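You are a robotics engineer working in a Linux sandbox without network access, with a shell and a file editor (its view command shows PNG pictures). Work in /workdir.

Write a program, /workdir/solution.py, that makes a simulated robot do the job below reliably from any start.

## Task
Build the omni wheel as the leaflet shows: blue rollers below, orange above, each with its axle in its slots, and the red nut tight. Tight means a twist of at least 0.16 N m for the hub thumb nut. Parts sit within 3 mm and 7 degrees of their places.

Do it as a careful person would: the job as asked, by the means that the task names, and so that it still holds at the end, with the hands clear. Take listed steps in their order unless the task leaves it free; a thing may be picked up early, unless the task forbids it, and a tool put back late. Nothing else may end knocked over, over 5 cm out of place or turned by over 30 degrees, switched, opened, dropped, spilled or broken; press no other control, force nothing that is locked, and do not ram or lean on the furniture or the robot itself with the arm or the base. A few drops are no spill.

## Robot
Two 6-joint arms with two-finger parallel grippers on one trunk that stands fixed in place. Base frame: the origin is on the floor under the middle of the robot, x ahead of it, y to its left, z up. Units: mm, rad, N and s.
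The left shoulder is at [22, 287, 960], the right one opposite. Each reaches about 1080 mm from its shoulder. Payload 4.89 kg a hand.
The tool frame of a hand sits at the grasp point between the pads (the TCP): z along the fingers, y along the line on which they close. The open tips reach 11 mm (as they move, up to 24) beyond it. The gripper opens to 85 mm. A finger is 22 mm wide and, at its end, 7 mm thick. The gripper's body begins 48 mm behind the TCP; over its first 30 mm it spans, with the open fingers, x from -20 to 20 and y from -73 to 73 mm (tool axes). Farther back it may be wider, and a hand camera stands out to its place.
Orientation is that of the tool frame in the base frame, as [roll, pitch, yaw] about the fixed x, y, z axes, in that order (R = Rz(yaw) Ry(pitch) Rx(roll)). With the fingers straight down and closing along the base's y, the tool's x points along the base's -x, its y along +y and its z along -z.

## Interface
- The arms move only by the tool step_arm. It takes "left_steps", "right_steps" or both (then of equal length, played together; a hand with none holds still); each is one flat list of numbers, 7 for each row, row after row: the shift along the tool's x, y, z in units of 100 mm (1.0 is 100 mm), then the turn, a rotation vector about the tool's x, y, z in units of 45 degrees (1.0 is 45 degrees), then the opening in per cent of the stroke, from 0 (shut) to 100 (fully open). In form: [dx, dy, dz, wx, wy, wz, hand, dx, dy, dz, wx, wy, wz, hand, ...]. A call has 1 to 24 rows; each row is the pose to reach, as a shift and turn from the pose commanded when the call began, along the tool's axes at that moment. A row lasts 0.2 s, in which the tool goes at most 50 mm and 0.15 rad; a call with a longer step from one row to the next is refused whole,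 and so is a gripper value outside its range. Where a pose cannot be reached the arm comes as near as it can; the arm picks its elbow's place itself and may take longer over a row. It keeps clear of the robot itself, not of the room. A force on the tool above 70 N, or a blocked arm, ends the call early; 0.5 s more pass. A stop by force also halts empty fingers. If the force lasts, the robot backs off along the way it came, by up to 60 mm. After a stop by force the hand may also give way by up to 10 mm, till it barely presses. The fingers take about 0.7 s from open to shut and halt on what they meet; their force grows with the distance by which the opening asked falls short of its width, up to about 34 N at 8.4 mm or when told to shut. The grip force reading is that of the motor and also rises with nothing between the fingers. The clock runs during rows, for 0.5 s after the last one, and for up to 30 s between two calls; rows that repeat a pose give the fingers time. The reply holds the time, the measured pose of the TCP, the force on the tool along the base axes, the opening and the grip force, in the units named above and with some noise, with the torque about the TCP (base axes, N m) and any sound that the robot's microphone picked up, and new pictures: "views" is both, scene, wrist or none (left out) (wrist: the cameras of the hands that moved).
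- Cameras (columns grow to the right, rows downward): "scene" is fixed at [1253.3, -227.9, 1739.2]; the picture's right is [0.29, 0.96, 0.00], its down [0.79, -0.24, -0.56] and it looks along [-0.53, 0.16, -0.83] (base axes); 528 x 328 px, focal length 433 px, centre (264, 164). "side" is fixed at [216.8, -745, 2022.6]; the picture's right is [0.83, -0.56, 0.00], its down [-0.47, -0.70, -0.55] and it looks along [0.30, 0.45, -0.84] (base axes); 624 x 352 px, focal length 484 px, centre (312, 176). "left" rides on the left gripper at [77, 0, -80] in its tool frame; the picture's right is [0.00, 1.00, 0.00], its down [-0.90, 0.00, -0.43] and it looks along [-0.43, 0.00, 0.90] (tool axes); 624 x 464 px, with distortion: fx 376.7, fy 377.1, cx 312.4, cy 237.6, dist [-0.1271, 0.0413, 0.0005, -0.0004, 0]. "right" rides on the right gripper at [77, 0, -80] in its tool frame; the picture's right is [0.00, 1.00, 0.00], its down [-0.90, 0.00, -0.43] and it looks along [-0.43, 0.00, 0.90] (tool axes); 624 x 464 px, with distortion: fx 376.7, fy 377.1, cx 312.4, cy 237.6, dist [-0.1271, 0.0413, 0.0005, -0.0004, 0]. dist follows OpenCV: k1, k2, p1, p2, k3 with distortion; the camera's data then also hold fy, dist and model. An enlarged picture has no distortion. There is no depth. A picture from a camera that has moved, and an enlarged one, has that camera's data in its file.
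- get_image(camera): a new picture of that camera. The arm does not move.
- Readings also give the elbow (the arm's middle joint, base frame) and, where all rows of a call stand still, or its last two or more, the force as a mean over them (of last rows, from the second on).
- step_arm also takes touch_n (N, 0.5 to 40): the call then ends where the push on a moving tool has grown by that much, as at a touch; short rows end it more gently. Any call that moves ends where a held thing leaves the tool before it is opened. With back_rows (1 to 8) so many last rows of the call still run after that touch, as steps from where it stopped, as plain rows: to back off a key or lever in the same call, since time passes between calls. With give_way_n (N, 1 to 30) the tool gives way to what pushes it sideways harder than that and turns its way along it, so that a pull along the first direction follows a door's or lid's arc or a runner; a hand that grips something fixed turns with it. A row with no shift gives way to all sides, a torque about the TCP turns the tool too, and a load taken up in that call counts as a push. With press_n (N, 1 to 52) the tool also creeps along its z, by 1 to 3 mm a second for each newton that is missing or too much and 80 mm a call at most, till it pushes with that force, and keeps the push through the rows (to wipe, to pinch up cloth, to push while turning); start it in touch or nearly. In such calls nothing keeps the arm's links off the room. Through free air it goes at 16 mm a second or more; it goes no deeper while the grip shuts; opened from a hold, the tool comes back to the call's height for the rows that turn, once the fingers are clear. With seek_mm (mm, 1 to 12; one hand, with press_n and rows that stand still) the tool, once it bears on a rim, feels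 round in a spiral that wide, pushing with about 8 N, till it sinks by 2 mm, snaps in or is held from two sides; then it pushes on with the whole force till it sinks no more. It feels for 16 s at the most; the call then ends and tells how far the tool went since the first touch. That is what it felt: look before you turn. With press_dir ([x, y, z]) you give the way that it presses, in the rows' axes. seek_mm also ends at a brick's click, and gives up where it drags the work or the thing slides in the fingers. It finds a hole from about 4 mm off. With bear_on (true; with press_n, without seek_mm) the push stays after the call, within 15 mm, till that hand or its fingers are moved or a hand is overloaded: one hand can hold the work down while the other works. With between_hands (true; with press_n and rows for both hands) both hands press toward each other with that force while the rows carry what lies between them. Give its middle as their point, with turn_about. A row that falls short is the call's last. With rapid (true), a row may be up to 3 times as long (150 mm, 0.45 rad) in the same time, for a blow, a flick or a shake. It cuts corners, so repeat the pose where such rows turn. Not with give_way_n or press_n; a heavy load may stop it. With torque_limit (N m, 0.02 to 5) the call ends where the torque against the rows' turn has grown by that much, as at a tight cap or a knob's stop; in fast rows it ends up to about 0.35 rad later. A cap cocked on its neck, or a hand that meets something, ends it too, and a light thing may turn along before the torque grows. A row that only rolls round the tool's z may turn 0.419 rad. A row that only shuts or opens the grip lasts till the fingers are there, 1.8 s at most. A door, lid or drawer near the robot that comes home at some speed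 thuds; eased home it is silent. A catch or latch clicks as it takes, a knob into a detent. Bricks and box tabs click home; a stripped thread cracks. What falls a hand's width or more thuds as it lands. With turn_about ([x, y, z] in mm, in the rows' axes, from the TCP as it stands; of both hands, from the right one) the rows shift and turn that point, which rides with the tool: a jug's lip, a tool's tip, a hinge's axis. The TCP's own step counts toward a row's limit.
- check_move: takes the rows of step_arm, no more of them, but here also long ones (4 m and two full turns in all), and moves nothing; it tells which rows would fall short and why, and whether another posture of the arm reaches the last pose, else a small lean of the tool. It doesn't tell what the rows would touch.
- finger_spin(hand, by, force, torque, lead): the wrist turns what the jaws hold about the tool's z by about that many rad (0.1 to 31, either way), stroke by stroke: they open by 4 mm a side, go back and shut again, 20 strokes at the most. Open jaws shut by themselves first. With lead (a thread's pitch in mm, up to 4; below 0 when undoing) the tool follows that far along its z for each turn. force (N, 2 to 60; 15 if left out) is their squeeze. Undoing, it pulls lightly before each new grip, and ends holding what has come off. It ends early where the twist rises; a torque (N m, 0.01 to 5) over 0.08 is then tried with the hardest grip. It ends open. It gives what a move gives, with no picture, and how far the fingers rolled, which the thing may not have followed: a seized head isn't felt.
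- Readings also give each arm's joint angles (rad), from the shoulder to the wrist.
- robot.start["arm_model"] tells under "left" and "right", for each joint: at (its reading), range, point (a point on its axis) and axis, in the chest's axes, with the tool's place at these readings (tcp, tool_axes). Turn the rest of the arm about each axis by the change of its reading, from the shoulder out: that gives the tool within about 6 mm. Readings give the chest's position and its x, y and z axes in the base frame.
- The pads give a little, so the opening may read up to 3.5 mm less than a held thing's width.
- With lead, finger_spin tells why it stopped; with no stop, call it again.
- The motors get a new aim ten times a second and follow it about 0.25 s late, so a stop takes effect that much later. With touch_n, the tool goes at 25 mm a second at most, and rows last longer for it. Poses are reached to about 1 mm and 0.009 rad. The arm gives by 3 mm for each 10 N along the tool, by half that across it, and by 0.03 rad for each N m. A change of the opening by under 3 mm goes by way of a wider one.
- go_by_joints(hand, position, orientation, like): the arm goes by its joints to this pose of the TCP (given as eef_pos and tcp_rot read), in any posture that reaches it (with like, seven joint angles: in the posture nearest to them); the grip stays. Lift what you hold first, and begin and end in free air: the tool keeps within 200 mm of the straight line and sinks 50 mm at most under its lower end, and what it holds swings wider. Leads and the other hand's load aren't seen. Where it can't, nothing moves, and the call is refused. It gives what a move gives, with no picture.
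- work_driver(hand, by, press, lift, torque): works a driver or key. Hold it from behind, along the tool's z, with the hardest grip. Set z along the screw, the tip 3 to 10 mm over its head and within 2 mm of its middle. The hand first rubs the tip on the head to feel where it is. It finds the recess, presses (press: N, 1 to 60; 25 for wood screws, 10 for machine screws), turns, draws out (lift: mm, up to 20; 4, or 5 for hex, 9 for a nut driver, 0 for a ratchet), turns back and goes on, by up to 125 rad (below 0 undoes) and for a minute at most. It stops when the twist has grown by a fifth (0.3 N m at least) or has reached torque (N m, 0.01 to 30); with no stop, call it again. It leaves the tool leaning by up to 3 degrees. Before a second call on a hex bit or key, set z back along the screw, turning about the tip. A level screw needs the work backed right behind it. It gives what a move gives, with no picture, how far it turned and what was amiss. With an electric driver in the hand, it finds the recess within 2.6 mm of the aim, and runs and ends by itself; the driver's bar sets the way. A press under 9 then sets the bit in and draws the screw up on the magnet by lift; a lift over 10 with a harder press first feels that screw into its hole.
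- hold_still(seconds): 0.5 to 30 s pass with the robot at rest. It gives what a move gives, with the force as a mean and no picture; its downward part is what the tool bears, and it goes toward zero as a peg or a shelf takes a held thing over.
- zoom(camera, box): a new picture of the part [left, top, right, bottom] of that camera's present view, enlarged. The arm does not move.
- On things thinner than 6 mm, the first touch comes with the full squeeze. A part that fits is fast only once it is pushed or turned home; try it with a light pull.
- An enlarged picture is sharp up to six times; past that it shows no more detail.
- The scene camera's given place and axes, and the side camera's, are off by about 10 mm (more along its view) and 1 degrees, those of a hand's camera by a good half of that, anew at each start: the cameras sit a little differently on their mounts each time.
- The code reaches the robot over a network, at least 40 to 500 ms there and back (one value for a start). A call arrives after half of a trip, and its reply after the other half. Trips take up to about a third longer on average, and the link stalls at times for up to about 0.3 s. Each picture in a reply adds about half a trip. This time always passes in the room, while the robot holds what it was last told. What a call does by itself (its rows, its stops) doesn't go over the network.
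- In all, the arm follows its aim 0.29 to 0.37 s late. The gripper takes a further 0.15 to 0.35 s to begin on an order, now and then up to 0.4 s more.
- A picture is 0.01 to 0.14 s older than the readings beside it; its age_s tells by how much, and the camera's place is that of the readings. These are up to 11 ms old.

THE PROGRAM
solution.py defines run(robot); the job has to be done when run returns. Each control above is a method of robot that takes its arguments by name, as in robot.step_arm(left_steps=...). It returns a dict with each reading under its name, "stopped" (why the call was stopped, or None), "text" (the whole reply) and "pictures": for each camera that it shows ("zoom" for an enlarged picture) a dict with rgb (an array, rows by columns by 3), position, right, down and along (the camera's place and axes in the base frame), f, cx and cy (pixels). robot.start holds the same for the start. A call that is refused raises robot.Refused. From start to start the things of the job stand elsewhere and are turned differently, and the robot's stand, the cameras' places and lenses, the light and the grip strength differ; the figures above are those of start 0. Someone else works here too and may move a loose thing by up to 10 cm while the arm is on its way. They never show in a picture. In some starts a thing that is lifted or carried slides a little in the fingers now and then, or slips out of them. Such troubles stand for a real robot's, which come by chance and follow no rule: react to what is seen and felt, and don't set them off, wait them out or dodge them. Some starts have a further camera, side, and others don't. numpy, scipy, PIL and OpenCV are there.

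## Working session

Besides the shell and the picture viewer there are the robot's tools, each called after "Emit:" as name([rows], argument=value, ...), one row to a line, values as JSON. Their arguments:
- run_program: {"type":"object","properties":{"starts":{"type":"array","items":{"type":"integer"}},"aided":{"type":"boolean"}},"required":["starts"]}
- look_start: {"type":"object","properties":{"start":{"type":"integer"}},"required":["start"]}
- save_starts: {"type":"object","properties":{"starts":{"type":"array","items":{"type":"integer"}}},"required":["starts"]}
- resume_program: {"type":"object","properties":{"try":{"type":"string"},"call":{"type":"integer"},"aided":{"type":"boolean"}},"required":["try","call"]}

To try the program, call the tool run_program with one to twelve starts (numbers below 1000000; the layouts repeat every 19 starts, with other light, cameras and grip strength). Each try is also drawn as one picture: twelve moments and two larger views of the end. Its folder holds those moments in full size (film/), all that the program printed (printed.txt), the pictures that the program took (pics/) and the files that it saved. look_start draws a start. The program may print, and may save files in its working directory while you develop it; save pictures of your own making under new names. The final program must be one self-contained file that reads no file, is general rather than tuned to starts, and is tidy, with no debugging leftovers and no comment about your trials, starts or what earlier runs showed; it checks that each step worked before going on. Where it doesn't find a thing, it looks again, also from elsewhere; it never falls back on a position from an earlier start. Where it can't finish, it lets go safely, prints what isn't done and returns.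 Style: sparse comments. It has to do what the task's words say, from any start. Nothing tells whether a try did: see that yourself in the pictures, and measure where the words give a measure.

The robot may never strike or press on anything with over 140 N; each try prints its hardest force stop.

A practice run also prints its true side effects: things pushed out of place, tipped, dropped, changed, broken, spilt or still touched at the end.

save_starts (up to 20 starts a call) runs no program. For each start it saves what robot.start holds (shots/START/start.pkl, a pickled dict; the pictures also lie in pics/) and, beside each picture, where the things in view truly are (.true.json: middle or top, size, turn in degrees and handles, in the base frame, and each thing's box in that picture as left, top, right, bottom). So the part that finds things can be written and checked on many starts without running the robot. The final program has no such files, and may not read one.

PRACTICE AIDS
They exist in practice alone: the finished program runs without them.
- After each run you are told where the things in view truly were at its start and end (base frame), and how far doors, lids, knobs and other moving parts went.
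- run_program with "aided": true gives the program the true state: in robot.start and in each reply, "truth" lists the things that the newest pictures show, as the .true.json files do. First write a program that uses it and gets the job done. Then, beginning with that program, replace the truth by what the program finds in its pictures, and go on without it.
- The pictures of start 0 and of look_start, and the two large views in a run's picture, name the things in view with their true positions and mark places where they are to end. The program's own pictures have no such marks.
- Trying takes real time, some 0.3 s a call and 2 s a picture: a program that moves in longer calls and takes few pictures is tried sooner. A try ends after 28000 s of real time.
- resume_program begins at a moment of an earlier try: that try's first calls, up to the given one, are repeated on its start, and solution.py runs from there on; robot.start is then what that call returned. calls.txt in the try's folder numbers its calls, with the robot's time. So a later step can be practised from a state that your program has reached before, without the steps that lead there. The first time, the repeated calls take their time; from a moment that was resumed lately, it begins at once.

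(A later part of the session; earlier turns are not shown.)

View /workdir/tmp/retry119.png

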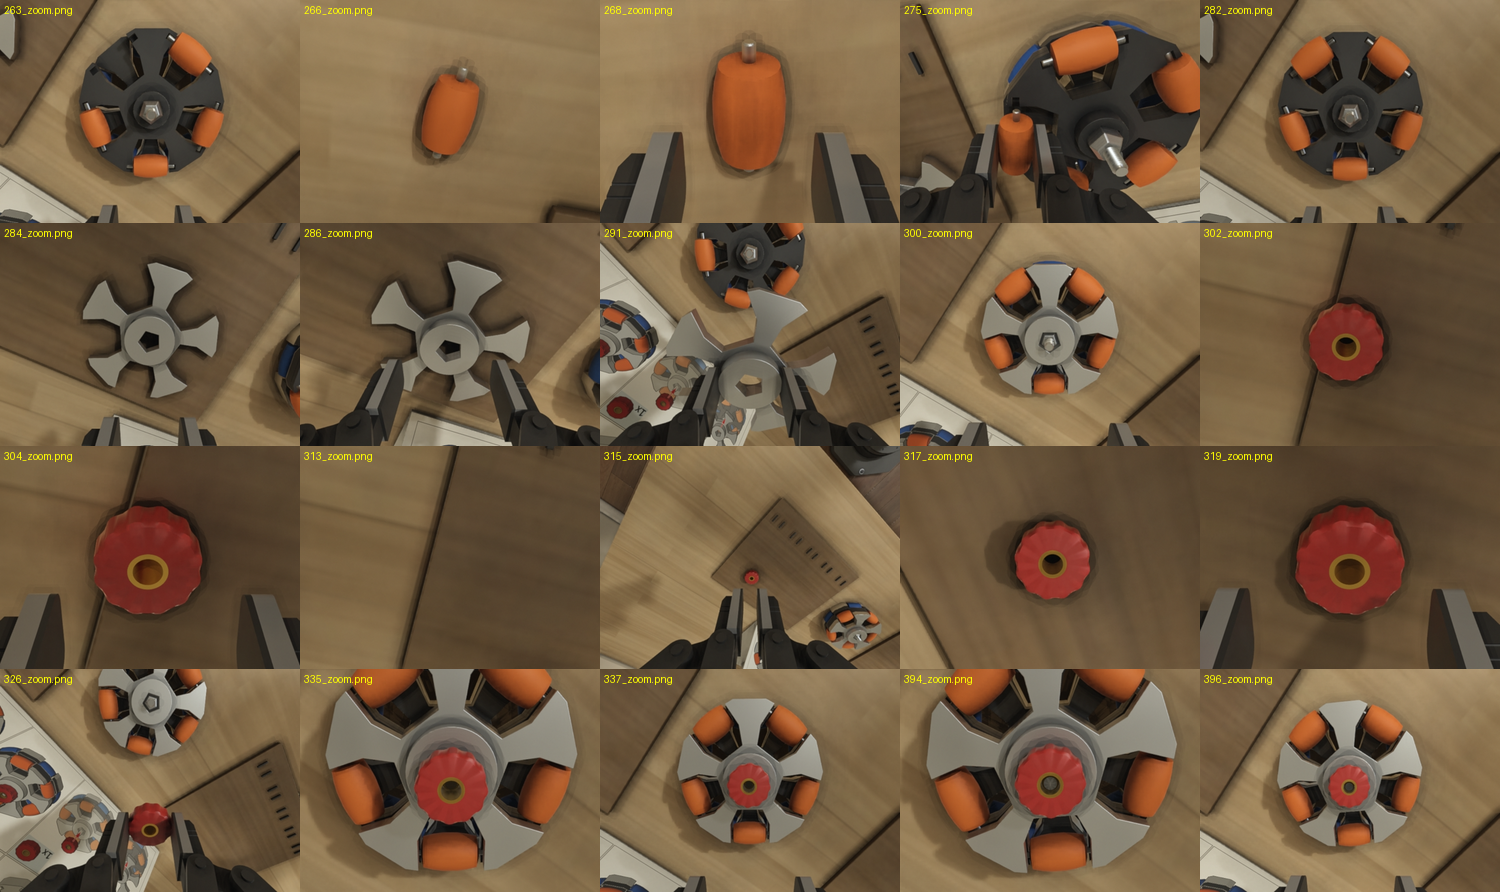

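View /workdir/tmp/retry125.png

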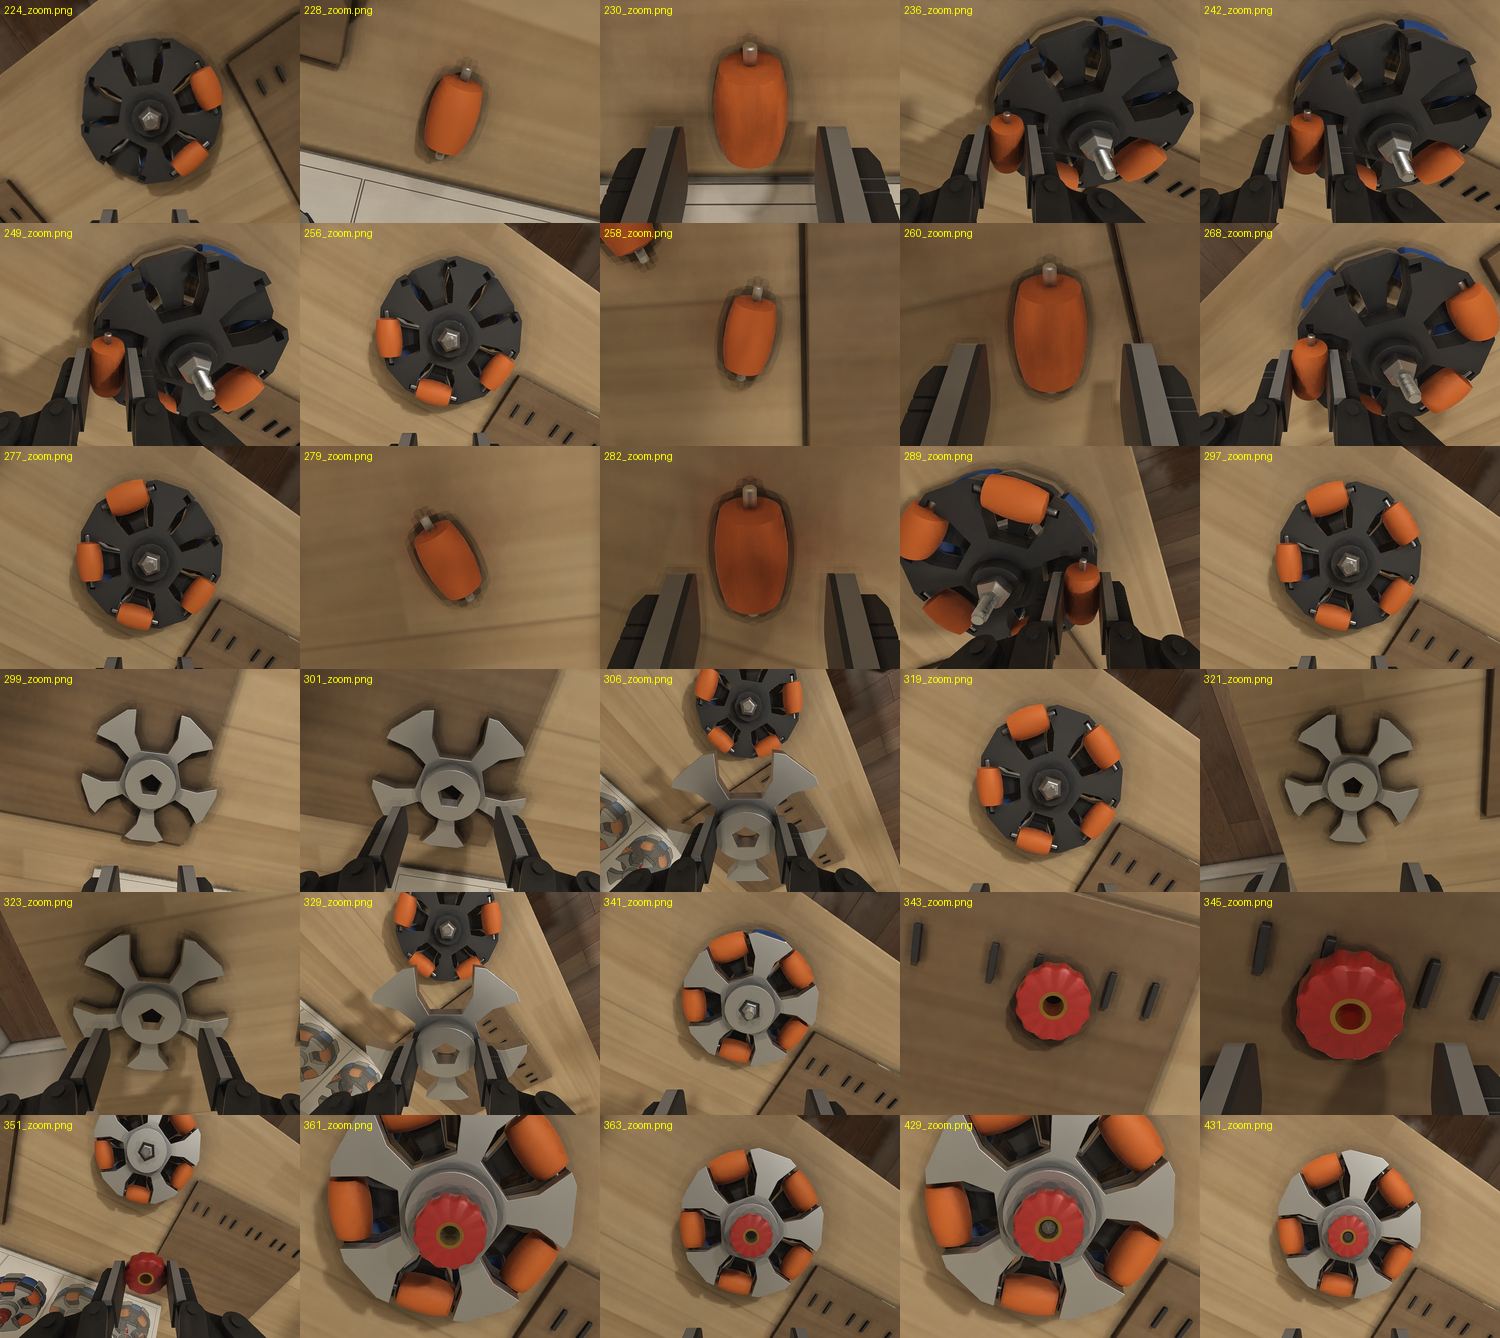

